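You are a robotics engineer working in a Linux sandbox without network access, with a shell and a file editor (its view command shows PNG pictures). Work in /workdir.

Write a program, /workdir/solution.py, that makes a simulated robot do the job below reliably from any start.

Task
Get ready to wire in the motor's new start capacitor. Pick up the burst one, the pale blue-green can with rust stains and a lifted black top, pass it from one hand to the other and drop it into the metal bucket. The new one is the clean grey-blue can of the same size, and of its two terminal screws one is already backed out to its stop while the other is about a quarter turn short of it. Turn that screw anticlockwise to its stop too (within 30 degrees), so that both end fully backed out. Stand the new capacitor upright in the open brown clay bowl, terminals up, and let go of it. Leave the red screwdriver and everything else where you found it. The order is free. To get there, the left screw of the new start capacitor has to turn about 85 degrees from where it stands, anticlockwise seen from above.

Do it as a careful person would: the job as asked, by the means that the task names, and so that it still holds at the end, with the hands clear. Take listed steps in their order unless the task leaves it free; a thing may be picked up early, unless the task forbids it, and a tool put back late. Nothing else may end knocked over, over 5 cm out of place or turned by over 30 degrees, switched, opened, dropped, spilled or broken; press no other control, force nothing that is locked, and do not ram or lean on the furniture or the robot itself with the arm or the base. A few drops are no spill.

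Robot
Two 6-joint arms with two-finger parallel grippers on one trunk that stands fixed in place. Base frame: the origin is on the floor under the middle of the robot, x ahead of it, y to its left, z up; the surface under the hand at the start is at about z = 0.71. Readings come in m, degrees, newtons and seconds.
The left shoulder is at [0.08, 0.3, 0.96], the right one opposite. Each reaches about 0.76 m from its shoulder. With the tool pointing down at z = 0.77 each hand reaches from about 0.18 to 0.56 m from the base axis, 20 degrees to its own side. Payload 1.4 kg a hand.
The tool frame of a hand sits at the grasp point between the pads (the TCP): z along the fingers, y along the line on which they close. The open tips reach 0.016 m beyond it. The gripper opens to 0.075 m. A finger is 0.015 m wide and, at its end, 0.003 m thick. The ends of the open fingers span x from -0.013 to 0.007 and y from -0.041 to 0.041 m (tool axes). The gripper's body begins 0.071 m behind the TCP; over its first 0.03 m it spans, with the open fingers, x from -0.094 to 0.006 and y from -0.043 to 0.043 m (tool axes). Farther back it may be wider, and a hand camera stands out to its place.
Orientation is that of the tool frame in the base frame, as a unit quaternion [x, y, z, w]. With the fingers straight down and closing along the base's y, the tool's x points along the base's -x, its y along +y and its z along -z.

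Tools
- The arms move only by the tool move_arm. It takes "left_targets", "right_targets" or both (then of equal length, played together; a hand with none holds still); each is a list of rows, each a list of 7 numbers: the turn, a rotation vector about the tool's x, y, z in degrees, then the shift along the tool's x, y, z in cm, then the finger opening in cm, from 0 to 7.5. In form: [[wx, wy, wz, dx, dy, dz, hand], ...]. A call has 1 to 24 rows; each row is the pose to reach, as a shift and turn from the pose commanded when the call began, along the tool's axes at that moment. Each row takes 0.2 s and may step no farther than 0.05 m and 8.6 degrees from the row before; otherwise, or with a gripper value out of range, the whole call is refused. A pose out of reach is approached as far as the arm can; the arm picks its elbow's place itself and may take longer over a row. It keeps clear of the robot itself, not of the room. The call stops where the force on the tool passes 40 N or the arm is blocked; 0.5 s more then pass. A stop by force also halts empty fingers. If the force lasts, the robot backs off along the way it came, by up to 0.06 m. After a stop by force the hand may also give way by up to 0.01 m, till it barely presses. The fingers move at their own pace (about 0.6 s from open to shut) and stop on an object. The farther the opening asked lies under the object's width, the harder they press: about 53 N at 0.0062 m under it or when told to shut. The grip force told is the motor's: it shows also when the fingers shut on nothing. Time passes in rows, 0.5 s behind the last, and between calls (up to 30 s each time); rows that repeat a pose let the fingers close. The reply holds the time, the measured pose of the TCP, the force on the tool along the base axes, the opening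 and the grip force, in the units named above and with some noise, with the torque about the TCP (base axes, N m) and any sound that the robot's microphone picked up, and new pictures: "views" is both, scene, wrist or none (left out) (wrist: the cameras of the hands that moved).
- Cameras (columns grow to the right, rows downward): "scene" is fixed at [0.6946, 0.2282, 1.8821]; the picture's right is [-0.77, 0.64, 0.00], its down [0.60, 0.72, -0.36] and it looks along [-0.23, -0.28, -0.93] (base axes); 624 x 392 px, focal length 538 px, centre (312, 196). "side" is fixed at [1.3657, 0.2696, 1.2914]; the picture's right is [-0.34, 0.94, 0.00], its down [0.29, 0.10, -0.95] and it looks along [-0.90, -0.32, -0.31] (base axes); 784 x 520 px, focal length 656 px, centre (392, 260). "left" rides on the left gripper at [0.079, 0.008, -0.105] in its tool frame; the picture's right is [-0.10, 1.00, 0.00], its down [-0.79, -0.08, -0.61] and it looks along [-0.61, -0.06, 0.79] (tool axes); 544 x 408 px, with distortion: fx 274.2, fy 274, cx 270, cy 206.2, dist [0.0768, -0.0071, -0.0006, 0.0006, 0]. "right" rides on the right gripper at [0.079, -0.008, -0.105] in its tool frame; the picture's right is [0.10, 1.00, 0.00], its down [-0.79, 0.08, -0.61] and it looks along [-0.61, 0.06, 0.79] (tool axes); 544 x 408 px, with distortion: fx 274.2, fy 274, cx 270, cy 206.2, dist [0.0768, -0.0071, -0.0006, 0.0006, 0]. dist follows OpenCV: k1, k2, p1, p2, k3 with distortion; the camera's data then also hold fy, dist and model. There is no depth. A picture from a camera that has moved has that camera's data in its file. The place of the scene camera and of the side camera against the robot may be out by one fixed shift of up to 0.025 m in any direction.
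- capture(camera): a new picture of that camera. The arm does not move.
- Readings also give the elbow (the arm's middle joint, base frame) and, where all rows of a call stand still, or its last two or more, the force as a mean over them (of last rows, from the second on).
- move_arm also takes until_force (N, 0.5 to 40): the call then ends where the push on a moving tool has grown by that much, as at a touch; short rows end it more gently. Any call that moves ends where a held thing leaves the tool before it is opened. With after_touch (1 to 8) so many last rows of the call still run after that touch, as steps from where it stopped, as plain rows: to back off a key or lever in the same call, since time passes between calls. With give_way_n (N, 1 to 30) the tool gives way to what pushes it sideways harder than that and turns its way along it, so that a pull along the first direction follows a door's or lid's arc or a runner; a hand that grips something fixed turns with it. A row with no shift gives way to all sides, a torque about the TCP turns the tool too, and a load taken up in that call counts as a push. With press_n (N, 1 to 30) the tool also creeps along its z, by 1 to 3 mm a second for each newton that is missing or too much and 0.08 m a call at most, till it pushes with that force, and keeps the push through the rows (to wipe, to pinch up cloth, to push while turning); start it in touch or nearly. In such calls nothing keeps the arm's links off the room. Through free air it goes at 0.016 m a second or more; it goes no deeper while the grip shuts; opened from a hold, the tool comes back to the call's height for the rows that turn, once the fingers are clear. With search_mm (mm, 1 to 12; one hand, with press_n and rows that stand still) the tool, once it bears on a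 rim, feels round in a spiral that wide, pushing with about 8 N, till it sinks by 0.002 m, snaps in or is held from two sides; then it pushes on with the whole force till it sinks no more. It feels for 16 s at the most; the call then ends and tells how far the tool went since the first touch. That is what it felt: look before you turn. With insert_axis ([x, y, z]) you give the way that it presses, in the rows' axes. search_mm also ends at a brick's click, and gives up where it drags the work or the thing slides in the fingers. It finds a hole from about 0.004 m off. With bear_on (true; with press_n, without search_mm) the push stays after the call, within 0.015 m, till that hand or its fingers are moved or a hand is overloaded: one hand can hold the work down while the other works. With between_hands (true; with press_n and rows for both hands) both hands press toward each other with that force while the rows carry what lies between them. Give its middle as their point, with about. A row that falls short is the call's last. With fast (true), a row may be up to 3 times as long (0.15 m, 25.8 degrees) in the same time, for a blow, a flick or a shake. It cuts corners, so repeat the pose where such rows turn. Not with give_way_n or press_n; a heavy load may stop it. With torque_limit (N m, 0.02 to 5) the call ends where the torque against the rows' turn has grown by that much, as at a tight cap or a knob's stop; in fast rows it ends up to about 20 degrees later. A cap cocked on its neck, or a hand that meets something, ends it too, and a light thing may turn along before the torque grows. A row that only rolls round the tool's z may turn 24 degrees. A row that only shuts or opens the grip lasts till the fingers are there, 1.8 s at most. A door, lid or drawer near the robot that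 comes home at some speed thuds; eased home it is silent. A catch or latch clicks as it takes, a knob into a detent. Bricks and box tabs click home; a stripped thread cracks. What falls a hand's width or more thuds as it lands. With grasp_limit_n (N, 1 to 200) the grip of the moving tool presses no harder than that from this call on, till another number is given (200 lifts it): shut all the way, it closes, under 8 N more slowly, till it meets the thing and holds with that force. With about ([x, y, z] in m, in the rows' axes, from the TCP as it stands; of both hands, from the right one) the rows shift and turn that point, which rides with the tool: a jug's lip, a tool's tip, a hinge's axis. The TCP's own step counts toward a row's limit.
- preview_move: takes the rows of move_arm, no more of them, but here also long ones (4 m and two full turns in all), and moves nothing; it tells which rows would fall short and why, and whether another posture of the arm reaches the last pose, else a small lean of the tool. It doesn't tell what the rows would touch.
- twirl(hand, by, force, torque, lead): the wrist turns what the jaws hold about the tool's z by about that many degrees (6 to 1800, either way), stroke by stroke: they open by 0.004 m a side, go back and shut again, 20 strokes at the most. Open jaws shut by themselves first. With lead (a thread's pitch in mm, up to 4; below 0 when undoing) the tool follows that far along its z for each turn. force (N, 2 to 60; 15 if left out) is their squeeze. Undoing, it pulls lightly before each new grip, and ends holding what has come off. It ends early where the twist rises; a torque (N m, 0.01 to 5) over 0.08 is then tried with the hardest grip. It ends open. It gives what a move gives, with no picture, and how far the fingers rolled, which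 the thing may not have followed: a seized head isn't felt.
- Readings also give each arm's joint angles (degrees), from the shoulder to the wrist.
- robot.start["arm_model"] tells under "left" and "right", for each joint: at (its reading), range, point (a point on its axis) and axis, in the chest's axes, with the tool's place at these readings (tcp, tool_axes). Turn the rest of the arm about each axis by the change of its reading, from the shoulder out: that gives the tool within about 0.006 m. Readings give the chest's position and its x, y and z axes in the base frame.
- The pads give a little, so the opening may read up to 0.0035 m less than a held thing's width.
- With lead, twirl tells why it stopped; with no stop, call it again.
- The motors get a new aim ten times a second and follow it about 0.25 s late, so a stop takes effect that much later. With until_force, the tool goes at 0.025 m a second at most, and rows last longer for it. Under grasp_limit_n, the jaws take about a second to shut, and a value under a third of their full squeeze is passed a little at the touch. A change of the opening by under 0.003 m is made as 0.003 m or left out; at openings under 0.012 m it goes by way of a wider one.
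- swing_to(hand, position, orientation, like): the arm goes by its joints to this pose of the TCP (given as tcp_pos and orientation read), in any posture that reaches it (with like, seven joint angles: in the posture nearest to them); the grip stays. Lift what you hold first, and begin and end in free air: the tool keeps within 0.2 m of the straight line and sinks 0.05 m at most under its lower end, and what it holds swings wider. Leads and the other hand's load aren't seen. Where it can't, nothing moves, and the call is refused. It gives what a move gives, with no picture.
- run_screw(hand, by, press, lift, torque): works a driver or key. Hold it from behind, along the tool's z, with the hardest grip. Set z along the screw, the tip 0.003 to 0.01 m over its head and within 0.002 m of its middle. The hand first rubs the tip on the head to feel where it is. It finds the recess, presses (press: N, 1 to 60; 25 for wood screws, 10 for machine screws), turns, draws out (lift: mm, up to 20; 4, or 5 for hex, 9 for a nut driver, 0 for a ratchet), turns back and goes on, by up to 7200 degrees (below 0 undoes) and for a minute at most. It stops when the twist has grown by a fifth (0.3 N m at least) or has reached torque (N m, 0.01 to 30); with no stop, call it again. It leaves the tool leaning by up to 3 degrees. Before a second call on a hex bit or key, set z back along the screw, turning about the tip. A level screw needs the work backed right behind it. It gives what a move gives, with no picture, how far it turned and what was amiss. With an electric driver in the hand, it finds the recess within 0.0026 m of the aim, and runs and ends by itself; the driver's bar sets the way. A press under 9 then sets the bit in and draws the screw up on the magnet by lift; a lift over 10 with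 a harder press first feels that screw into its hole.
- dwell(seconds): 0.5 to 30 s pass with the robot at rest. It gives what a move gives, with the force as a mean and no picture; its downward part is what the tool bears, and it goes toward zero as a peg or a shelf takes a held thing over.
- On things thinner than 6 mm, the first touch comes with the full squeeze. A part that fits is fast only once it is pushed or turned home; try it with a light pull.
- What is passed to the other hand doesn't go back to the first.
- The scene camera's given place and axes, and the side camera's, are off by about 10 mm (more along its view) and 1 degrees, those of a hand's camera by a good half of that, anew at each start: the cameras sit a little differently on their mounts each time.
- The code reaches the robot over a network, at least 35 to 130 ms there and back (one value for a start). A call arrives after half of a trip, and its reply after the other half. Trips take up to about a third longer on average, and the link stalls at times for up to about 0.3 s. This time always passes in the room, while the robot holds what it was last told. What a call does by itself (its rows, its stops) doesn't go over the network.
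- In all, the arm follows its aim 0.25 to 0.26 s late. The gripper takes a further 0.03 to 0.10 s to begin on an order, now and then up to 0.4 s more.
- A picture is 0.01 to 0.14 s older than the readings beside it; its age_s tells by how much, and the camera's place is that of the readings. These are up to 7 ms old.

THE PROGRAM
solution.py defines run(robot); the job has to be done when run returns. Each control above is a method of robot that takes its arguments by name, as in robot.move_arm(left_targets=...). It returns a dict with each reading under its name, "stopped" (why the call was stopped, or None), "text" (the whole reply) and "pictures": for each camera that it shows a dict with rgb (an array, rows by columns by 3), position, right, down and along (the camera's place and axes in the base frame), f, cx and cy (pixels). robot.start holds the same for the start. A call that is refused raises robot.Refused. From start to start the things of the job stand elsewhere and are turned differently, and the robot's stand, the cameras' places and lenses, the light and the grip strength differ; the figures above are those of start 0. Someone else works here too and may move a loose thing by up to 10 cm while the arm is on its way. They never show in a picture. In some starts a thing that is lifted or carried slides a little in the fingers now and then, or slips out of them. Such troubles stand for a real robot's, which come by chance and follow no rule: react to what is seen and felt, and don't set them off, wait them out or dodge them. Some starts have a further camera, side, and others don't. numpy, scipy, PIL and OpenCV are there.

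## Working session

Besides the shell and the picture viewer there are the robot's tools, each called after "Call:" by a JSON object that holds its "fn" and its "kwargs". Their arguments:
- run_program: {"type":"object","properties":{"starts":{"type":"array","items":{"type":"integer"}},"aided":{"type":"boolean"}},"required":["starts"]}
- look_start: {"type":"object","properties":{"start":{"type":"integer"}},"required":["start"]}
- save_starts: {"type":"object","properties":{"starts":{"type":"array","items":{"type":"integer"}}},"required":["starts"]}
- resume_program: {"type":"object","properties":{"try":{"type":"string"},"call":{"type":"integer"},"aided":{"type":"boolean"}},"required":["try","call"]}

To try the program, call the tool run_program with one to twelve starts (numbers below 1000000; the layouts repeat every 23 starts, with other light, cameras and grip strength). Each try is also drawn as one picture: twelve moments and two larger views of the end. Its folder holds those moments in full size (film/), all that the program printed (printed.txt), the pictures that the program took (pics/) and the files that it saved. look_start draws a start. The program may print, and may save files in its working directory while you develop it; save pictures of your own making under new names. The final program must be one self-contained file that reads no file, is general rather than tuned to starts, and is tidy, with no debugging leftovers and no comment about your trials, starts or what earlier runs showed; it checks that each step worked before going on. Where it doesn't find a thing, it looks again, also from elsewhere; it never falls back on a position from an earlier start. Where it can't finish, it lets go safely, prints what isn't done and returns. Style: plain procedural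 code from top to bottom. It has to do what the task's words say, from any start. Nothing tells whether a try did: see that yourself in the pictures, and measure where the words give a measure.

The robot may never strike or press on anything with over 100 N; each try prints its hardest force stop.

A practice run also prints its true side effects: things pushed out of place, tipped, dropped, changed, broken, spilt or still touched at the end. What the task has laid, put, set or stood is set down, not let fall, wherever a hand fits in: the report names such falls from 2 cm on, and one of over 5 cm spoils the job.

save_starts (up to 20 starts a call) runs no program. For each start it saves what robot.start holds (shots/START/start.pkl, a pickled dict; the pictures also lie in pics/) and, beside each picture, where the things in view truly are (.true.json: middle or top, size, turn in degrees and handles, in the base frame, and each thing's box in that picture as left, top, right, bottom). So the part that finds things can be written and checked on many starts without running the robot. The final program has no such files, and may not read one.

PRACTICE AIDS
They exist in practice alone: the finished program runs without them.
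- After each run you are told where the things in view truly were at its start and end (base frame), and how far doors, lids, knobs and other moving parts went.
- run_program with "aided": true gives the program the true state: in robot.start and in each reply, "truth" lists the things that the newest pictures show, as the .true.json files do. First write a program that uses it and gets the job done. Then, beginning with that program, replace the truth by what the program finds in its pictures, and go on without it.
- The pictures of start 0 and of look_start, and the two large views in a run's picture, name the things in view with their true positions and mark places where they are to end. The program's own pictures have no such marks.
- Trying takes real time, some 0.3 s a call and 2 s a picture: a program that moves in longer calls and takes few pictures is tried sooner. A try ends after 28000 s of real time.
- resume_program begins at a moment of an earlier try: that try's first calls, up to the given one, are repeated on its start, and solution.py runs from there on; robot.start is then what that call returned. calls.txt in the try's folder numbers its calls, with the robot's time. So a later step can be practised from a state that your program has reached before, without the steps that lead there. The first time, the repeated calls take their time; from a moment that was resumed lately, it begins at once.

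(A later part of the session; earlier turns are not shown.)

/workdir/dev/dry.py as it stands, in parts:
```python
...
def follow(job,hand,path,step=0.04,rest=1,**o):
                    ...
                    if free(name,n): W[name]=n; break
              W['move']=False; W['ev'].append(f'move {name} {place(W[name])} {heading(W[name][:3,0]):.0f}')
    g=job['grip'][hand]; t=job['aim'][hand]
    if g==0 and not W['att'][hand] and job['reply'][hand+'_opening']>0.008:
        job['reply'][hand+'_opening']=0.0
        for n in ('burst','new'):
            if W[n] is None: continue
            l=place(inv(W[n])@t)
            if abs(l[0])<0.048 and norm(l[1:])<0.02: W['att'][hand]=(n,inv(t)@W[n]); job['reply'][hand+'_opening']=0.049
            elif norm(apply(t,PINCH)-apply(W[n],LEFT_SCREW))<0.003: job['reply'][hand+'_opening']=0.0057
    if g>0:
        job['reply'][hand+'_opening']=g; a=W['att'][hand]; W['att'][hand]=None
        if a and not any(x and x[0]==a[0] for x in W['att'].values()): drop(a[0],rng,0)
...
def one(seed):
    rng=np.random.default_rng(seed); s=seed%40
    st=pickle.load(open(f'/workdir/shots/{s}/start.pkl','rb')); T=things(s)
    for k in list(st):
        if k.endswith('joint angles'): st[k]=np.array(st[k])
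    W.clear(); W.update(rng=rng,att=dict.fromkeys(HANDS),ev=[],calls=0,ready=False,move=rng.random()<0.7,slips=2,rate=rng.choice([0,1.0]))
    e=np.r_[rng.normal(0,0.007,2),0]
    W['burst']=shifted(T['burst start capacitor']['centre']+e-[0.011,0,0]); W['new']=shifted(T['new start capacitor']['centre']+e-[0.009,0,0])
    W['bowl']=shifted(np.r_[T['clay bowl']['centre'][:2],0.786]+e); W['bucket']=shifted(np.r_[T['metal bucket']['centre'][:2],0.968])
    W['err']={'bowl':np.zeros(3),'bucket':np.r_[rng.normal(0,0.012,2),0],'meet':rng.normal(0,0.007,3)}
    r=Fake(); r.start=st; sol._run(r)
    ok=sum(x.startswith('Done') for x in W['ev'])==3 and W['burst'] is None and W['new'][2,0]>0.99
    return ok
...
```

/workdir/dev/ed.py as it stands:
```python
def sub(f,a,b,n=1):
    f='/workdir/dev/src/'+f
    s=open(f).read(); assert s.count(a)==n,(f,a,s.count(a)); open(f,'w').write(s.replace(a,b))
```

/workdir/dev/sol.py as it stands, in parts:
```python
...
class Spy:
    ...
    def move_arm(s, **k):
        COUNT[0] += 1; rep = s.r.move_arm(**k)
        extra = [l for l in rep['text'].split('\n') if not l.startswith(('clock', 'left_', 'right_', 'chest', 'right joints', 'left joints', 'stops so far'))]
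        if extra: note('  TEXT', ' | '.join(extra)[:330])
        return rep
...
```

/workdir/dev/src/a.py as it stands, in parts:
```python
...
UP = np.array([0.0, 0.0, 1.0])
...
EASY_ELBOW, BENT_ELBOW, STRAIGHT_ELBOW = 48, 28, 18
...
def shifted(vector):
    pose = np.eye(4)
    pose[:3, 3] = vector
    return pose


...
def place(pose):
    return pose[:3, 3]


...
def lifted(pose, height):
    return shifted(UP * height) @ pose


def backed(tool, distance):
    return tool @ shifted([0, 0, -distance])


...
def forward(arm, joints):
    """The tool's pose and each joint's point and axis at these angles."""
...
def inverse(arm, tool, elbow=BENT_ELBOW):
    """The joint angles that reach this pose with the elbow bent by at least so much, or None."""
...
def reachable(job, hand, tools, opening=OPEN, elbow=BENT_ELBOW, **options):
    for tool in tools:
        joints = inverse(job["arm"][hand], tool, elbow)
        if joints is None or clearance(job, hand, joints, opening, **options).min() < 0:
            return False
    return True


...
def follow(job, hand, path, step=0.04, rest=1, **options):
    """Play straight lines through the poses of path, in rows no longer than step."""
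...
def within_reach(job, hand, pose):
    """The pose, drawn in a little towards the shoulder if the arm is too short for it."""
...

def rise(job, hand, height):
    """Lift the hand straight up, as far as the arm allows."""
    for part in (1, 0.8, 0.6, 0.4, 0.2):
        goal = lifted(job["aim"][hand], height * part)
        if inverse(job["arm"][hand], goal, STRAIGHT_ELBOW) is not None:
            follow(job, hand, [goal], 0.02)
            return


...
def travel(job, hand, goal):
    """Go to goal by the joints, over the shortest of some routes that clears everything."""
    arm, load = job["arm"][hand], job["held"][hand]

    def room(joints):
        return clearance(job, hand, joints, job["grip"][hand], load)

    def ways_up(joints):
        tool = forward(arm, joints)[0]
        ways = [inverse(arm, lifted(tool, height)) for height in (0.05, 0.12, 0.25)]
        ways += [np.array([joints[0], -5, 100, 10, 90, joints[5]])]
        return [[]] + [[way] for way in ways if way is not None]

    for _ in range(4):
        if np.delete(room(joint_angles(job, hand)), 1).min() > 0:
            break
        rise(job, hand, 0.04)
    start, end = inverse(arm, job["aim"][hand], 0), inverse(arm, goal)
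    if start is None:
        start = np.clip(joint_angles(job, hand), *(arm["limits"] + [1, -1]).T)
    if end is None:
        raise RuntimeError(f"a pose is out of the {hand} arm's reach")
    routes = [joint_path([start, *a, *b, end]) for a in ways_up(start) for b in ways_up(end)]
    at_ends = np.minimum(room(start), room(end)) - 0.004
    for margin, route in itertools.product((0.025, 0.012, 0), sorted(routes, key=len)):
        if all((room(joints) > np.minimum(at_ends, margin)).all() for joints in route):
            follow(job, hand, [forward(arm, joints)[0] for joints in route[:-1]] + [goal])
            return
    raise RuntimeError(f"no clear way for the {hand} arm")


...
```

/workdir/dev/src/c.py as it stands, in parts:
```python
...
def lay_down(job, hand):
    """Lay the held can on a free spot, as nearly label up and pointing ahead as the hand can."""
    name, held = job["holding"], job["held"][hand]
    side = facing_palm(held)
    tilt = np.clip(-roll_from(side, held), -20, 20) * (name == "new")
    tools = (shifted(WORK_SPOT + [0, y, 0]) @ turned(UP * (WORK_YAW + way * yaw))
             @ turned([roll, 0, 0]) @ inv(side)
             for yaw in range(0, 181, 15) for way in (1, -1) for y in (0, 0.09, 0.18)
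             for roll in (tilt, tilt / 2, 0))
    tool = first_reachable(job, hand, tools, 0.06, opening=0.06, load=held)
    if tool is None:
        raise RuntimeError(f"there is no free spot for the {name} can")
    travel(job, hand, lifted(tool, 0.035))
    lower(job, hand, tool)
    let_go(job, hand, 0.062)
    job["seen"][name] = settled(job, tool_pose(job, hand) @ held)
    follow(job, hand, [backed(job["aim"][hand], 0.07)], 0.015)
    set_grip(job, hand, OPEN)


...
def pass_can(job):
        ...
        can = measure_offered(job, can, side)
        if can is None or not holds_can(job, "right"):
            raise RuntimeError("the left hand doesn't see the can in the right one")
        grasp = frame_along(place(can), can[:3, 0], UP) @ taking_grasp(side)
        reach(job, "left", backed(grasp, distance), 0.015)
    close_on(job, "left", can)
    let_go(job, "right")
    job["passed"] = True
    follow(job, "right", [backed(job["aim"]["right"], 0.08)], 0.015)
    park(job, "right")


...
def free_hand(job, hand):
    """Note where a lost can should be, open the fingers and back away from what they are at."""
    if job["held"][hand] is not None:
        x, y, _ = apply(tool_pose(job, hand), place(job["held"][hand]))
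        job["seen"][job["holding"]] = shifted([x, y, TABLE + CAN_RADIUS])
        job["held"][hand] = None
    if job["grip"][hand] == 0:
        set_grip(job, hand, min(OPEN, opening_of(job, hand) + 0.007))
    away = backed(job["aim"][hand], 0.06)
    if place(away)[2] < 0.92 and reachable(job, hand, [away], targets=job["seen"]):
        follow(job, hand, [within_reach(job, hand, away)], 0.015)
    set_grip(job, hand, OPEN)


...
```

```bash
cd /workdir/dev; python3 - <<'E'
from ed import sub
sub('a.py','''def rise(job, hand, height):
    """Lift the hand straight up, as far as the arm allows."""
    for part in (1, 0.8, 0.6, 0.4, 0.2):
        goal = lifted(job["aim"][hand], height * part)
        if inverse(job["arm"][hand], goal, STRAIGHT_ELBOW) is not None:
            follow(job, hand, [goal], 0.02)
            return
''','''def shift_hand(job, hand, shift, step):
    """Shift the hand by this vector, or by as much of it as the arm allows."""
    for part in (1, 0.8, 0.6, 0.4, 0.2):
        goal = shifted(part * shift) @ job["aim"][hand]
        if inverse(job["arm"][hand], goal, STRAIGHT_ELBOW) is not None:
            follow(job, hand, [goal], step)
            return


def rise(job, hand, height):
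    shift_hand(job, hand, height * UP, 0.02)


def back_off(job, hand, distance):
    shift_hand(job, hand, -distance * job["aim"][hand][:3, 2], 0.015)
''')
sub('a.py','''    """Go to goal by the joints, over the shortest of some routes that clears everything."""''','''    """Go to goal by the joints, over the shortest of the routes that clear everything best."""''')
sub('a.py','''    for _ in range(4):
        if np.delete(room''','''    def tightest(route):
        rooms = np.array([room(joints) for joints in route])
        return rooms[rooms < np.minimum(room(start), room(end)) - 0.004].min(initial=0.025)

    for _ in range(4):
        if np.delete(room''')
sub('a.py','''    at_ends = np.minimum(room(start), room(end)) - 0.004
    for margin, route in itertools.product((0.025, 0.012, 0), sorted(routes, key=len)):
        if all((room(joints) > np.minimum(at_ends, margin)).all() for joints in route):
            follow(job, hand, [forward(arm, joints)[0] for joints in route[:-1]] + [goal])
            return
    raise RuntimeError(f"no clear way for the {hand} arm")
''','''    routes.sort(key=len)
    route = next((route for route in routes if tightest(route) > 0.02), None) or max(routes, key=tightest)
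    if tightest(route) < -0.01:
        raise RuntimeError(f"no clear way for the {hand} arm")
    follow(job, hand, [forward(arm, joints)[0] for joints in route[:-1]] + [goal])
''')
sub('c.py','''    follow(job, hand, [backed(job["aim"][hand], 0.07)], 0.015)
''','''    back_off(job, hand, 0.07)
''')
sub('c.py','''    follow(job, "right", [backed(job["aim"]["right"], 0.08)], 0.015)
''','''    back_off(job, "right", 0.08)
''')
sub('c.py','''    away = backed(job["aim"][hand], 0.06)
    if place(away)[2] < 0.92 and reachable(job, hand, [away], targets=job["seen"]):
        follow(job, hand, [within_reach(job, hand, away)], 0.015)
''','''    away = backed(job["aim"][hand], 0.06)
    if place(away)[2] < 0.92 and reachable(job, hand, [away], targets=job["seen"]):
        back_off(job, hand, 0.06)
''')
s=open('dry.py').read().replace("'meet':rng.normal(0,0.007,3)","'meet':rng.normal(0,0.007,3)*[1,0.5,0.5]").replace("abs(l[0])<0.048 and norm(l[1:])<0.02","abs(l[0])<0.06 and norm(l[1:])<0.028"); open('dry.py','w').write(s)
E
cd ..; python3 dev/build.py; cd dev; export OMP_NUM_THREADS=1 OPENBLAS_NUM_THREADS=1; timeout 560 python3 dry.py 400 650 > d0.txt 2>&1 & timeout 560 python3 dry.py 650 900 > d1.txt 2>&1; wait; cut -c1-480 d0.txt d1.txt
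```

```text
1569 lines
429 6 False 145 [('slip left burst [0.601 0.111 1.1  ] -> [0.616 0.08  0.735]', 1), ('slipped', 2), ("bin_burst_can:1247>pass_can:1198>arrange:1163>pick_up:1123 the right hand can't get at the burst can", 9), ('move burst [0.685 0.068 0.735] 127', 1), ('NOT done: the burst capacitor is in the bucket', 1), ('slip right new [ 0.711 -0.046  1.012] -> [ 0.713 -0.045  0.766]', 1)]
431 8 False 144 [('slip left burst [0.57  0.179 1.129] -> [0.545 0.171 0.735]', 1), ('slipped', 2), ('move bowl [ 0.761 -0.112  0.786] 0', 1), ("bin_burst_can:1247>pass_can:1198>arrange:1163>pick_up:1123 the right hand can't get at the burst can", 9), ('NOT done: the burst capacitor is in the bucket', 1), ('slip right new [ 0.763 -0.112  0.956] -> [ 0.765 -0.111  0.766]', 1)]
bad 2 268.2911238670349
672 9 False 100 [('slip left burst [0.596 0.094 1.09 ] -> [0.558 0.064 0.735]', 1), ('slipped', 1), ('bin_burst_can:1256>travel:389 no clear way for the left arm', 9), ('NOT done: the burst capacitor is in the bucket', 1), ('move new [ 0.476 -0.175  0.735] -1', 1)]
800 0 False 135 [('slip left burst [ 0.366 -0.23   0.916] -> [ 0.399 -0.222  0.735]', 1), ('slipped', 2), ('move burst [ 0.337 -0.258  0.735] -9', 1), ("the can isn't where it was", 1), ('bin_burst_can:1244>pick_up:1126>travel:389 no clear way for the left arm', 8), ('NOT done: the burst capacitor is in the bucket', 1), ('slip right new [ 0.521 -0.095  0.792] -> [ 0.546 -0.068  0.735]', 1)]
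841 1 False 137 [('slip left burst [0.628 0.218 1.145] -> [0.644 0.215 0.735]', 1), ('slipped', 1), ('move burst [0.683 0.182 0.735] 146', 1), ("bin_burst_can:1247>pass_can:1198>arrange:1163>pick_up:1123 the right hand can't get at the burst can", 9), ('NOT done: the burst capacitor is in the bucket', 1)]
bad 3 255.91378712654114
```

```bash
cd /workdir; cat > dev/slip.txt <<'E'
def slip(hand):
    job['robot'].move_arm(**{hand+'_targets':[[0,0,0,0,0,0,6.2]]*5})
    job['reply']=job['robot'].move_arm(**{hand+'_targets':[[0,0,0,0,0,0,0]]*5})
E
python3 dev/build.py resume 020_start134 55 "$(cat dev/slip.txt)
slip('right'); recover(job); print(attempt(job, stand_new_can, 4)); put_down(job)"
```

```text
call 158 /workdir/runs/020_start134
1578 lines
```

Call:
{"fn": "resume_program", "kwargs": {"try": "020_start134", "call": 158}}

```text
start 134: the program ran to its end; ended at 318 s after 52 calls; force stops 0; side effects: none; picture: runs/021_start134/film.png
truly, at the start (base frame, m): burst start capacitor middle [0.511, -0.19, 0.735], turned -90.0 degrees; metal bucket middle [0.64, 0.282, 0.84], turned -178.0 degrees; new start capacitor middle [0.529, -0.05, 0.735], turned -90.0 degrees; clay bowl middle [0.744, -0.051, 0.748], turned -5.0 degrees; red screwdriver middle [0.502, -0.397, 0.723], turned -90.0 degrees; right screw of the new start capacitor middle [0.583, -0.059, 0.737], turned to 1200.0 degrees (shut 0.0, open 1200.0); metal bucket handle middle [0.637, 0.375, 0.945], turned to 93.0 degrees (shut 93.0, open -93.0)
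truly, at the end (base frame, m): burst start capacitor middle [0.673, 0.299, 0.739], turned -108.0 degrees; metal bucket middle [0.642, 0.281, 0.84], turned -178.0 degrees; new start capacitor middle [0.744, -0.051, 0.776], turned -79.0 degrees; clay bowl middle [0.737, -0.052, 0.748], turned -4.0 degrees; red screwdriver middle [0.502, -0.397, 0.723], turned -90.0 degrees; metal bucket handle middle [0.639, 0.374, 0.945], turned to 93.0 degrees (shut 93.0, open -93.0)
truly, parts that move: right screw of the new start capacitor turns from 0 (shut) to 1200 (open) degrees: 1200 at the start, 1200 to 1200 on the way, 1200 at the end; metal bucket handle turns from 93 (shut) to -93 (open) degrees: 93 at the start, 93 to 93 on the way, 93 at the end; blue reset button slides from 0 (shut) to 6 (open) mm: -0 at the start, -0 to -0 on the way, -0 at the end; green start button slides from 0 (shut) to 6 (open) mm: -0 at the start, -0 to -0 on the way, -0 at the end; left screw of the new start capacitor turns from 0 (shut) to 1200 (open) degrees: 1200 at the start, 1200 to 1200 on the way, 1200 at the end
True
```

```bash
cd /workdir; cut -c1-190 runs/021_start134/trace.txt | grep -v "label 0\|  l set_grip"
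```

```text
  TEXT right hand out of reach, approached as far as the arm can: row 1 (row 1: the arm is stretched; short by 0.0 m and 6.0 degrees)
  3 t238.3 l set_grip<free_hand p [0.241 0.461 1.061] err [1. 1. 1.] [ 0.  -0.1 -0. ] F [0.4, -0.2, 0.4] o 0.0747 q [-41. -17. 101.  71.  92.   4.]
  4 t240.3 r set_grip<free_hand p [ 0.739 -0.055  0.881] err [-11.  -6. -30.] [0.2 6.1 0.4] F [1.1, 0.7, 0.6] o 0.006 q [20. 69. 44. -1. 90.  1.]
  5 t242.5 r set_grip<free_hand p [ 0.739 -0.055  0.882] err [-11.  -6. -29.] [0.3 5.9 0.4] F [1.2, 0.7, 0.3] o 0.0747 q [20. 69. 44. -1. 90.  1.]
  7 t249.4 r travel<park p [ 0.304 -0.417  0.951] err [ 4.  3. 51.] [ 3.4  4.3 -0. ] F [2.1, -0.1, 0.1] o 0.0747 q [-24.  14.  97.  74.  93.   1.]
  8 t253.8 r travel<succeeds p [ 0.61  -0.106  0.887] err [-2. -6.  3.] [0.7 0.3 0.3] F [-2.0, -1.1, 1.3] o 0.0747 q [20. 53. 53. 39. 90.  0.]
  view 0 right (call 9)
    outline new [ 0.7405 -0.0532  0.735 ] [ 0.7283 -0.0535  0.7678] 0.72
    label few marks 0.6861 0
    identify new 0.3353 -0.0029 False
    end 116 0.5743
    inked 734 900
  10 t256.2 r travel<succeeds p [ 0.63  -0.094  0.896] err [-2. -5.  5.] [ 0.7 -0.3  0.3] F [-6.3, -2.6, -1.4] o 0.0747 q [20. 62. 34. 49. 90.  0.]
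  view 1 right (call 11)
    outline new [ 0.7283 -0.0535  0.7678] [ 0.7247 -0.0542  0.7574] 0.8654
    label few marks 0.7049 1
    identify new 0.3691 0.0035 False
    end 125 1.1997
    inked 278 347
    found new [ 0.7247 -0.0542  0.7574] [0.1262 0.0133 0.9919] [ 0.1531  0.9877 -0.0328]
  view 2 scene (call 12)
    sight bowl 0.4109 [ 0.7464 -0.0529  0.786 ]
  13 t261.0 r travel<park p [ 0.298 -0.421  0.901] err [-2. -1.  1.] [ 0.5 -0.2  0.3] F [4.0, -1.1, -0.1] o 0.0747 q [-26.  11. 111.  58.  90.  -1.]
  view 3 scene (call 14)
    sight bowl 0.6685 [ 0.7459 -0.0518  0.786 ]
  15 t262.8 r set_grip<pick_up p [ 0.298 -0.421  0.901] err [-2. -1.  1.] [ 0.5 -0.2  0.3] F [3.6, -1.8, 0.7] o 0.0747 q [-26.  11. 111.  58.  90.  -1.]
  16 t267.0 r travel<pick_up p [ 0.643 -0.088  0.841] err [-6. -4.  1.] [ 0.3  0.5 -0.4] F [-4.4, -1.3, 1.9] o 0.0747 q [ 20.  49.  91. -24.  90.   1.]
  view 4 right (call 17)
    track 0.46 [ 0.004  -0.0023 -0.0054] 0.9923
  18 t268.5 r reach<pick_up p [ 0.686 -0.073  0.827] err [-1. -4.  6.] [ 0.5 -0.5 -0.4] F [-5.8, -1.9, 1.4] o 0.0747 q [ 20.  60.  74. -20.  90.   1.]
  19 t269.6 r reach<pick_up p [ 0.687 -0.071  0.821] err [-1. -5.  5.] [ 0.8 -0.4 -0.4] F [-5.7, -3.0, 0.9] o 0.0747 q [ 20.  61.  73. -19.  90.   2.]
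  view 5 right (call 20)
    track 0.38 [ 0.0052 -0.0007 -0.0045] 0.9999
  21 t271.2 r reach<pick_up p [ 0.723 -0.058  0.809] err [-2. -3.  6.] [ 0.4 -0.3 -0. ] F [-1.8, -0.6, 1.9] o 0.0747 q [ 20.  72.  53. -10.  90.   2.]
  22 t272.3 r reach<pick_up p [ 0.726 -0.056  0.801] err [-2. -4.  5.] [ 0.4 -0.1 -0.1] F [-6.2, -2.2, 1.3] o 0.0747 q [20. 74. 50. -9. 90.  2.]
  23 t274.3 r set_grip<close_on p [ 0.726 -0.057  0.801] err [-1. -4.  5.] [ 0.7 -0.2 -0.1] F [-5.8, -1.2, 1.3] o 0.0495 q [20. 74. 50. -9. 90.  2.]
  24 t275.6 r shift_hand<rise p [ 0.718 -0.06   0.819] err [ -9.  -7. -32.] [ 0.6  3.2 -0. ] F [2.5, 1.1, -4.6] o 0.0495 q [20. 71. 50. -2. 90.  2.]
  view 6 right (call 25)
    label unlike 0.3821
    held right 0 [0.0291 0.001  0.0134] [-0.951   0.0287 -0.3078] [0.0278 0.     0.0126] [-0.9505  0.     -0.3108]
    label unlike 0.2925
    held right 0 [ 0.023  -0.0005  0.0211] [-0.8973  0.0503 -0.4386] [0.0278 0.     0.0126] [-0.9505  0.     -0.3108]
    label unlike 0.3546
    held right 0 [0.0299 0.     0.0066] [-0.9943  0.     -0.1064] [0.0278 0.     0.0126] [-0.9505  0.     -0.3108]
    label unlike 0.3546
    held right 0 [0.0299 0.     0.0066] [-0.9943  0.     -0.1064] [0.0278 0.     0.0126] [-0.9505  0.     -0.3108]
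    label unlike 0.2853
    held right 0.225 [ 0.0237 -0.0005  0.0212] [-0.907   0.0348 -0.4197] [0.0278 0.     0.0126] [-0.9505  0.     -0.3108]
    label unlike 0.4205
    held right 0 [0.0249 0.0002 0.0176] [-0.8706  0.0223 -0.4914] [0.0278 0.     0.0126] [-0.9505  0.     -0.3108]
  view 7 scene (call 26)
    sight bowl 0.2387 [0.7389 0.0594 0.786 ]
  27 t277.7 r shift_hand<rise p [ 0.715 -0.06   0.852] err [-12.  -8. -39.] [ 0.8  5.1 -0.1] F [-9.6, -3.7, -3.3] o 0.0495 q [20. 68. 46.  6. 90.  2.]
  28 t279.1 r shift_hand<rise p [ 0.716 -0.06   0.89 ] err [-11.  -8. -41.] [ 0.7  5.4 -0.1] F [0.4, -0.2, -3.4] o 0.0495 q [20. 67. 40. 14. 90.  2.]
  30 t286.4 r travel<park p [ 0.3   -0.421  0.899] err [ 0. -1. -1.] [0.1 0.1 0.4] F [3.1, -0.3, -2.5] o 0.0492 q [-26.  12. 110.  58.  90.  -1.]
  view 8 scene (call 31)
    sight bowl 0.637 [ 0.7381 -0.0543  0.786 ]
  view 9 right (call 32)
    label unlike 0.3571
    held right 0.3714 [0.0271 0.0008 0.0153] [-0.9514 -0.0037 -0.3079] [0.0278 0.     0.0126] [-0.9505  0.     -0.3108]
    held right 0.831 [ 0.0357 -0.0004  0.0286] [-0.8928  0.017  -0.4502] [0.0278 0.     0.0126] [-0.9505  0.     -0.3108]
  33 t291.3 r travel<stand_new_can p [ 0.717 -0.064  0.91 ] err [-13.  -6. -20.] [ 0.2  4.2 -0.2] F [-16.5, -6.3, -2.9] o 0.049 q [20. 66. 36. 18. 90.  1.]
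  view 10 right (call 34)
    held right 0.8571 [ 0.035  -0.0001  0.03  ] [-0.8798  0.01   -0.4752] [ 0.0357 -0.0004  0.0286] [-0.8928  0.017  -0.4502]
  35 t292.9 r stand_new_can<succeeds p [ 0.73  -0.059  0.905] err [-10.  -7. -16.] [ 0.3  3.8 -0.2] F [-2.5, -1.8, -1.2] o 0.049 q [20. 66. 42.  7. 90.  1.]
  view 11 scene (call 36)
    still bowl 0.2925 0.9968
  view 12 right (call 37)
    held right 0.8143 [ 0.0351 -0.0001  0.0301] [-0.881   0.0098 -0.4729] [ 0.035  -0.0001  0.03  ] [-0.8798  0.01   -0.4752]
  38 t295.1 r lower<stand_new_can p [ 0.728 -0.06   0.886] err [ -9.  -8. -15.] [ 0.5  3.6 -0.1] F [0.5, 0.1, 0.5] o 0.049 q [20. 66. 47.  2. 90.  1.]
  39 t297.0 r lower<stand_new_can p [ 0.726 -0.06   0.866] err [-10.  -8. -15.] [0.7 3.7 0.1] F [-0.2, -0.7, 0.6] o 0.049 q [20. 67. 49. -1. 90.  1.]
  40 t298.8 r lower<stand_new_can p [ 0.726 -0.059  0.844] err [-10.  -9. -17.] [0.6 4.2 0. ] F [-2.6, -1.1, 0.5] o 0.049 q [20. 69. 49. -3. 90.  0.]
  41 t300.6 r lower<stand_new_can p [ 0.727 -0.058  0.826] err [-10.  -8. -15.] [ 0.6  4.  -0.1] F [0.0, -0.3, 0.3] o 0.049 q [20. 71. 50. -6. 90.  0.]
  42 t301.9 r lower<stand_new_can p [ 0.727 -0.058  0.82 ] err [ -9.  -8. -15.] [ 0.5  3.8 -0.2] F [-0.7, -1.1, -0.3] o 0.049 q [20. 72. 50. -7. 90.  0.]
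  43 t303.3 r lower<stand_new_can p [ 0.726 -0.059  0.814] err [-10.  -8. -15.] [ 0.5  3.5 -0.3] F [-0.1, 0.4, 0.1] o 0.049 q [20. 72. 51. -8. 90.  0.]
  44 t304.6 r lower<stand_new_can p [ 0.725 -0.059  0.806] err [-12.  -9. -17.] [ 0.5  3.9 -0.3] F [-7.0, -2.0, -0.2] o 0.049 q [20. 73. 51. -8. 90.  0.]
  45 t306.0 r lower<stand_new_can p [ 0.728 -0.058  0.804] err [-11.  -8. -13.] [ 0.4  3.7 -0.4] F [-6.5, -3.6, 1.7] o 0.049 q [20. 74. 50. -9. 90.  0.]
  46 t307.3 r lower<stand_new_can p [ 0.73  -0.058  0.803] err [-8. -8. -8.] [ 0.3  2.6 -0.4] F [-7.2, -2.9, 1.5] o 0.049 q [ 20.  75.  50. -10.  90.   0.]
  47 t308.7 r lower<stand_new_can p [ 0.732 -0.057  0.803] err [-6. -7. -2.] [ 0.3  1.7 -0.5] F [-7.0, -2.3, 2.8] o 0.049 q [ 20.  75.  49. -11.  90.   0.]
  48 t309.7 r shift_hand<rise p [ 0.732 -0.057  0.804] err [ -6.  -6. -13.] [ 0.3  1.7 -0.5] F [3.1, 1.8, -2.3] o 0.049 q [ 20.  75.  49. -11.  90.   0.]
  49 t312.0 r set_grip<let_go p [ 0.732 -0.057  0.803] err [ -6.  -7. -14.] [ 0.5  1.8 -0.5] F [-0.8, -0.3, -0.1] o 0.075 q [ 20.  75.  49. -11.  90.   0.]
  50 t314.2 r stand_new_can<succeeds p [ 0.682 -0.075  0.843] err [ -4.  -5. -11.] [ 0.4  1.4 -0.5] F [6.1, 1.5, -1.6] o 0.075 q [ 20.  56.  78. -21.  90.   0.]
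  51 t318.2 r travel<park p [ 0.299 -0.422  0.902] err [-1. -2.  2.] [ 0.3 -0.3  0.3] F [4.0, -1.2, 0.8] o 0.075 q [-27.  11. 110.  58.  90.  -1.]
  view 13 scene (call 52)
    sight bowl 0.6565 [ 0.7373 -0.0537  0.786 ]
    top 0.8034
True
```

```bash
cd /workdir; ls; ls dev dev/src runs | head -120; wc -l dev/src/*.py
```

```text
dev
pics
runs
shots
solution.py
start0
dev:
ba.py
base.py
body_pts.pkl
build.py
cam.py
canfit.py
canx.npy
d0.txt
d1.txt
dry.py
e1.py
e2.py
e3.py
e4.py
e5.py
ed.py
ends.py
find.py
kin.py
label.b85
label_full.npy
m1.png
m2.png
mklabel.py
mktpl.py
mont.py
obs.pkl
ov.py
plan.py
probe_body.py
sheet.py
shots.py
slip.txt
sol.py
src
stand.pkl
summ.py
t.py
t1.py
t10.py
t11.py
t12.py
t13.py
t14.py
t15.py
t2.py
t3.py
t4.py
t5.py
t6.py
t7.py
t8.py
t9.py
vis.py
zoom.py

dev/src:
a.py
b.py
c.py
dev.py

runs:
003_start0
004_start1
005_start1
006_start1
007_start1
008_start1
008_start8
009_start1
010_start1
011_start1
012_start1
013_start1
014_start1
014_start4
015_start1
016_start1
017_start49
017_start51
017_start57
017_start62
017_start63
017_start68
018_start1
019_start100
019_start101
019_start102
019_start103
019_start104
019_start62
019_start63
019_start68
020_start102
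020_start115
020_start117
020_start121
020_start122
020_start128
020_start129
020_start130
020_start133
020_start134
020_start135
020_start136
021_start134
  422 dev/src/a.py
  570 dev/src/b.py
  519 dev/src/c.py
   48 dev/src/dev.py
 1559 total
```

```bash
cd /workdir; cat dev/src/a.py
```

```text
"""Bin the burst capacitor, back out the new one's left screw and stand the new one in the bowl.

Lengths are in metres and angles in degrees; poses are 4x4 matrices in the base frame.
A can's frame sits in the middle of its body: x towards the terminals, z through the label.
The dict `job` holds the robot, what it was last told and where things were last seen.
A step that fails one of its checks raises RuntimeError and is begun again.
"""

import base64
import itertools
import zlib

import cv2
import numpy as np
from numpy.linalg import inv, norm
from scipy.optimize import least_squares
from scipy.spatial.transform import Rotation

UP = np.array([0.0, 0.0, 1.0])
TABLE = 0.71
HANDS = ("left", "right")

# The things of the job.
CAN_RADIUS = 0.025
CAN_HALF = 0.0495
CAN_PROFILE = [(-CAN_HALF, 0.022), (-0.0465, 0.025), (0.0465, 0.025), (CAN_HALF, 0.0225)]
LEFT_SCREW = np.array([0.064, 0.0095, 0.004])  # top of its head, in the can's frame
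RIMS = {"bowl": (TABLE + 0.076, (0.054, 0.061)), "bucket": (TABLE + 0.258, (0.131, 0.139))}
BOWL_DEPTH = 0.067
STANDING_TOP = (TABLE + 0.106, (0.018, 0.025))  # the rim of a can that stands in the bowl

# One of the two like blocks of print on the new can: 96 x 76 cells of 0.5 mm, two bits of ink each.
LABEL = (
@LABEL@
)
LABEL_CELL = 0.0005
LABEL_ARC = 0.0201  # radians round the can for each cell
LABEL_START = -0.043

# The hand, in its tool frame; a finger's y counts from its pad.
OPEN = 0.075
FINGERTIP = np.array([0.0065, 0.0015, 0.0155])
FINGER = np.array([
    [0.007, 0.0, 0.016], [-0.005, 0.003, 0.016], [0.007, 0.008, -0.006], [-0.03, 0.0, -0.015],
    [0.004, 0.02, -0.035], [0.003, 0.031, -0.06], [0.003, 0.0, -0.06], [-0.09, 0.0, -0.055],
    [-0.09, 0.02, -0.06]])
PALM = np.array([
    [0.006, 0.05, -0.1], [-0.094, 0.05, -0.1], [0.04, 0.005, -0.122], [0.068, 0.02, -0.112],
    [0.088, 0.02, -0.098], [0.098, 0.02, -0.118], [-0.02, 0.025, -0.18], [-0.07, 0.025, -0.18]])
PINCH = np.array([0.002, 0.0, 0.0128])  # where the top of a screw's head sits between the tips
WRIST = np.array([-0.044, 0.0, -0.1663])

# The arms: the joints that move, the links' lengths, and what a straight elbow reads.
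JOINTS = [0, 1, 3, 4, 5, 6]
SHOULDER = np.array([0.02, 0.0, 0.0409])
UPPER_ARM, FOREARM, WRIST_LINK = 0.264, 0.2523, 0.0737
ELBOW_SET = 13.76
# The least bend of an elbow: for a pose with reach to spare, for any planned one, for a correction.
EASY_ELBOW, BENT_ELBOW, STRAIGHT_ELBOW = 48, 28, 18
TRUNK = np.array([0.16, 0.2, 0.97])  # how far the robot's body goes ahead, sideways and up

# Places that suit the arms: where they wait, where the screw is turned, where the hands meet.
PARKING = {"left": ([0.24, 0.46, 1.06], 45, 25), "right": ([0.30, -0.42, 0.90], -25, 0)}
BARE_SPOTS = {"left": [(0.33, -0.02, 0.81), (0.31, -0.07, 0.8), (0.33, 0.03, 0.8), (0.35, -0.03, 0.86)],
              "right": [(0.32, -0.2, 0.82), (0.31, -0.1, 0.81), (0.31, -0.28, 0.81), (0.29, -0.2, 0.86)]}
WORK_SPOT = np.array([0.385, -0.19, TABLE + CAN_RADIUS])
WORK_YAW = 15
MEETINGS = [([0.435, -0.145, 0.815], 20), ([0.41, -0.19, 0.815], 12), ([0.395, -0.23, 0.815], 6),
            ([0.43, -0.18, 0.85], 18), ([0.39, -0.23, 0.87], 8)]
GIVING_ROLL, TAKING_ROLL = 35, -65  # the hands' leans round the can as it is passed
SCREW_YAW = -42  # the hand's heading against the can's as it takes the screw
TRIES = 10

GLARE = 5.55  # the log of the brightness from which colours are washed out

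# The bench as a grid, for looking at pictures from above.
CELL = 0.004
GRID = np.stack(np.meshgrid(np.arange(0.16, 1.0, CELL), np.arange(-0.62, 0.68, CELL),
                            indexing="ij"), -1)


# ---------------------------------------------------------------- geometry

def unit(vector):
    return vector / (norm(vector, axis=-1, keepdims=True) + 1e-12)


def shifted(vector):
    pose = np.eye(4)
    pose[:3, 3] = vector
    return pose


def turned(vector):
    pose = np.eye(4)
    pose[:3, :3] = cv2.Rodrigues(np.radians(np.array(vector, float)))[0]
    return pose


def frame(position, axes):
    """The pose with these x, y and z axes, made exactly square."""
    u, _, v = np.linalg.svd(np.array(axes, float).T)
    pose = shifted(position)
    pose[:3, :3] = u @ v
    return pose


def frame_along(position, x, roughly_z):
    y = unit(np.cross(roughly_z, x))
    return frame(position, [unit(x), y, np.cross(unit(x), y)])


def place(pose):
    return pose[:3, 3]


def apply(pose, points):
    return points @ pose[:3, :3].T + place(pose)


def turn_between(a, b):
    """The rotation vector from a to b, in a's axes."""
    return np.degrees(Rotation.from_matrix(a[:3, :3].T @ b[:3, :3]).as_rotvec())


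def turn_onto(a, b):
    """The least turn that lays direction a along direction b."""
    return turned(unit(np.cross(a, b)) * np.degrees(np.arctan2(norm(np.cross(a, b)), a @ b)))


def heading(vector):
    return np.degrees(np.arctan2(vector[1], vector[0]))


def wrapped(angle):
    return (angle + 180) % 360 - 180


def pointing(position, yaw, pitch):
    """A tool pose: fingers down, leaning by pitch towards the heading yaw, camera behind."""
    return shifted(position) @ turned(UP * yaw) @ turned([0, 180 - pitch, 0])


def lifted(pose, height):
    return shifted(UP * height) @ pose


def backed(tool, distance):
    return tool @ shifted([0, 0, -distance])


def circle(radius, count):
    """Points round the z axis."""
    angles = np.linspace(0, 2 * np.pi, count, endpoint=False)
    return radius * np.c_[np.cos(angles), np.sin(angles), np.zeros(count)]


def can_points(count):
    return np.concatenate([circle(r, count)[:, ::-1] + [x, 0, 0] for x, r in CAN_PROFILE])


def both_sides(points, opening=0.0):
    points = points + [0, opening / 2, 0]
    return np.array([points * [1, -1, 1], points])


# ---------------------------------------------------------------- the arms' reach

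def arm_model(start, hand):
    model = start["arm_model"][hand]
    chest = frame(start["chest position"], start["chest axes"])
    limits = np.array(model["range"], float)[JOINTS] + [3, -3]
    return {"at": np.array(model["at"])[JOINTS], "limits": limits,
            "points": apply(chest, np.array(model["point"])[JOINTS]),
            "axes": unit(np.array(model["axis"])[JOINTS]) @ chest[:3, :3].T,
            "tool": chest @ frame(model["tcp"], model["tool_axes"])}


def forward(arm, joints):
    """The tool's pose and each joint's point and axis at these angles."""
    pose, points, axes = np.eye(4), [], []
    for point, axis, angle in zip(arm["points"], arm["axes"], joints - arm["at"]):
        points.append(apply(pose, point))
        axes.append(pose[:3, :3] @ axis)
        turn = turned(axis * angle)
        turn[:3, 3] = point - turn[:3, :3] @ point
        pose = pose @ turn
    return pose @ arm["tool"], np.array(points), np.array(axes)


def inverse(arm, tool, elbow=BENT_ELBOW):
    """The joint angles that reach this pose with the elbow bent by at least so much, or None."""
    tool = shifted(-arm["points"][0]) @ tool
    swing = heading(apply(tool, WRIST))
    tool = turned(UP * -swing) @ tool
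    lean, yaw, roll = Rotation.from_matrix(tool[:3, :3]).as_euler("YXZ", degrees=True)
    x, _, z = apply(tool, WRIST) - WRIST_LINK * turned([0, lean, 0])[:3, 2] - SHOULDER
    cosine = (x * x + z * z - UPPER_ARM ** 2 - FOREARM ** 2) / (2 * UPPER_ARM * FOREARM)
    if abs(cosine) >= 1:
        return None
    sine, mirror = np.sqrt(1 - cosine ** 2), arm["axes"][0, 2]
    upper = heading([z, x]) - heading([UPPER_ARM + FOREARM * cosine, FOREARM * sine])
    bend = heading([cosine, sine]) + ELBOW_SET
    joints = wrapped(np.array([mirror * swing, upper, bend, lean - upper - bend,
                               90 + mirror * yaw, mirror * roll]))
    low, high = arm["limits"].T
    return joints if bend > elbow and (low < joints).all() and (joints < high).all() else None


def outwards(job, hand, point):
    """The level direction from the hand's shoulder to a point."""
    return unit((point - job["arm"][hand]["points"][0]) * [1, 1, 0])


def clearance(job, hand, joints, opening, load=None, targets=(), brush=0.0, berth=0.025):
    """The room to spare between the arm, with its load, and each thing but its targets.

    The cans and the bowl, which give way, may be brushed by so much; the bucket gets a berth.
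    """
    tool, links, _ = forward(job["arm"][hand], joints)
    points = np.r_[both_sides(FINGER, opening).reshape(-1, 3), both_sides(PALM).reshape(-1, 3)]
    links = np.linspace(links[2:5], links[3:6], 5).reshape(-1, 3)
    girth = np.r_[np.zeros(len(points)), np.full(len(links), 0.04)]
    if load is not None:
        body = np.r_[can_points(8), [[0.072, 0, 0]]]
        points, girth = np.r_[apply(load, body), points], np.r_[np.full(len(body), -0.004), girth]
    points = np.r_[apply(tool, points), links]
    gaps = [points[:, 2] - TABLE - 0.003, (np.abs(points) - TRUNK).max(1)]
    for name, pose in job["seen"].items():
        if name in targets:
            continue
        local = apply(inv(pose), points)
        if name in RIMS:
            side = norm(local[:, :2], axis=1) - RIMS[name][1][1] - 0.1 * np.minimum(local[:, 2], 0)
            margin = berth if name == "bucket" else 0.005 - brush
            gaps.append(np.maximum(side, local[:, 2]) - margin)
        else:
            local[:, 0] -= np.clip(local[:, 0], -0.04, 0.05)
            gaps.append(norm(local, axis=1) - CAN_RADIUS - 0.006 + brush)
    return (np.array(gaps) - girth).min(1)


def reachable(job, hand, tools, opening=OPEN, elbow=BENT_ELBOW, **options):
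    for tool in tools:
        joints = inverse(job["arm"][hand], tool, elbow)
        if joints is None or clearance(job, hand, joints, opening, **options).min() < 0:
            return False
    return True


def first_reachable(job, hand, tools, lift=0.0, **options):
    """The first of the poses that the hand can take, also when lifted by so much, or None."""
    return next((tool for tool in tools
                 if reachable(job, hand, [tool, lifted(tool, lift)], **options)), None)


# ---------------------------------------------------------------- moving

def tool_pose(job, hand):
    reply = job["reply"]
    axes = Rotation.from_quat(reply[hand + "_orientation"]).as_matrix().T
    return frame(reply[hand + "_tcp_pos"], axes)


def joint_angles(job, hand):
    return np.array(job["reply"][hand + "_joint angles"])[JOINTS]


def opening_of(job, hand):
    return job["reply"][hand + "_opening"]


def follow(job, hand, path, step=0.04, rest=1, **options):
    """Play straight lines through the poses of path, in rows no longer than step."""
    poses, last = [], job["aim"][hand]
    for target in path:
        if inverse(job["arm"][hand], target, STRAIGHT_ELBOW) is None:
            raise RuntimeError(f"a pose is out of the {hand} arm's reach")
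        shift, spin = place(target) - place(last), turn_between(last, target)
        count = int(max(norm(shift) / step, norm(spin) / 8)) + 1
        poses += [shifted(shift * k / count) @ last @ turned(spin * k / count)
                  for k in range(1, count + 1)]
        last = target
    poses += [last] * rest
    for first in range(0, len(poses), 24):
        aim, part = job["aim"][hand], poses[first:first + 24]
        rows = [np.r_[turn_between(aim, pose), 100 * place(inv(aim) @ pose),
                      100 * job["grip"][hand]].tolist() for pose in part]
        reply = job["reply"] = job["robot"].move_arm(**{hand + "_targets": rows}, **options)
        job["aim"][hand] = part[-1]
        if reply["stopped"]:
            job["aim"][hand] = tool_pose(job, hand)
            raise RuntimeError(reply["stopped"])
        if job["held"][hand] is not None and not holds_can(job, hand):
            raise RuntimeError(f"the can slipped out of the {hand} hand")


def within_reach(job, hand, pose):
    """The pose, drawn in a little towards the shoulder if the arm is too short for it."""
    for _ in range(12):
        if inverse(job["arm"][hand], pose, STRAIGHT_ELBOW) is not None:
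            break
        pose = shifted(-0.002 * outwards(job, hand, place(pose))) @ pose
    return pose


def corrected(job, hand, goal):
    """The pose to ask for so that the soft joints bring the tool to goal."""
    return within_reach(job, hand, job["aim"][hand] @ inv(tool_pose(job, hand)) @ goal)


def reach(job, hand, goal, step=0.02, tolerance=0.002):
    """Go straight to goal, then make up for the soft joints until the readings agree."""
    goal = within_reach(job, hand, goal)
    follow(job, hand, [goal], step)
    for _ in range(3):
        miss = norm(place(goal) - place(tool_pose(job, hand)))
        if not tolerance < miss < 0.035:
            break
        follow(job, hand, [corrected(job, hand, goal)], step, rest=2)
    if norm(place(goal) - place(tool_pose(job, hand))) > 0.015:
        raise RuntimeError(f"the {hand} hand was held back on its way")


def shift_hand(job, hand, shift, step):
    """Shift the hand by this vector, or by as much of it as the arm allows."""
    for part in (1, 0.8, 0.6, 0.4, 0.2):
        goal = shifted(part * shift) @ job["aim"][hand]
        if inverse(job["arm"][hand], goal, STRAIGHT_ELBOW) is not None:
            follow(job, hand, [goal], step)
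            return


def rise(job, hand, height):
    shift_hand(job, hand, height * UP, 0.02)


def back_off(job, hand, distance):
    shift_hand(job, hand, -distance * job["aim"][hand][:3, 2], 0.015)


def joint_path(corners):
    path = []
    for a, b in zip(corners, corners[1:]):
        path += list(np.linspace(a, b, int(np.abs(b - a).max() / 5) + 2)[1:])
    return path


def travel(job, hand, goal):
    """Go to goal by the joints, over the shortest of the routes that clear everything best."""
    arm, load = job["arm"][hand], job["held"][hand]

    def room(joints):
        return clearance(job, hand, joints, job["grip"][hand], load)

    def ways_up(joints):
        tool = forward(arm, joints)[0]
        ways = [inverse(arm, lifted(tool, height)) for height in (0.05, 0.12, 0.25)]
        ways += [np.array([joints[0], -5, 100, 10, 90, joints[5]])]
        return [[]] + [[way] for way in ways if way is not None]

    def tightest(route):
        rooms = np.array([room(joints) for joints in route])
        return rooms[rooms < np.minimum(room(start), room(end)) - 0.004].min(initial=0.025)

    for _ in range(4):
        if np.delete(room(joint_angles(job, hand)), 1).min() > 0:
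            break
        rise(job, hand, 0.04)
    start, end = inverse(arm, job["aim"][hand], 0), inverse(arm, goal)
    if start is None:
        start = np.clip(joint_angles(job, hand), *(arm["limits"] + [1, -1]).T)
    if end is None:
        raise RuntimeError(f"a pose is out of the {hand} arm's reach")
    routes = [joint_path([start, *a, *b, end]) for a in ways_up(start) for b in ways_up(end)]
    routes.sort(key=len)
    route = next((route for route in routes if tightest(route) > 0.02), None) or max(routes, key=tightest)
    if tightest(route) < -0.01:
        raise RuntimeError(f"no clear way for the {hand} arm")
    follow(job, hand, [forward(arm, joints)[0] for joints in route[:-1]] + [goal])


def park(job, hand):
    spot = pointing(*PARKING[hand])
    if norm(place(spot) - place(job["aim"][hand])) > 0.01:
        travel(job, hand, spot)
        if norm(place(spot) - place(tool_pose(job, hand))) > 0.012 and job["held"][hand] is None:
            job["aim"][hand] = tool_pose(job, hand)


def set_grip(job, hand, opening, force=200):
    job["grip"][hand] = opening
    follow(job, hand, [], rest=6, grasp_limit_n=force)
    return opening_of(job, hand)


def holds_can(job, hand):
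    return job["grip"][hand] == 0 and 0.043 < opening_of(job, hand) < 0.055


def let_go(job, hand, opening=OPEN):
    job["held"][hand] = None
    if set_grip(job, hand, opening) < opening - 0.005:
        raise RuntimeError(f"the {hand} hand didn't open")


def lower(job, hand, goal):
    """Lower the held can until the tool stops sinking: at goal, or above if the can has slid."""
    def height():
        return place(tool_pose(job, hand))[2] - place(goal)[2]

    stalled = 0.0
    while height() > -0.02 and stalled < (0.01 if height() < 0.012 else 0.03):
        before = height()
        drop = np.clip(before - 0.008, 0.006, 0.02)
        above = job["aim"][hand] if stalled else corrected(job, hand, lifted(goal, before))
        follow(job, hand, [lifted(above, -drop)], 0.005, rest=2)
        stalled = stalled + drop if before - height() < 0.0015 else 0.0
    rested = stalled and height() < 0.032
    rise(job, hand, stalled)
    if not rested:
        raise RuntimeError("the can didn't come to rest at the height that it should")
```

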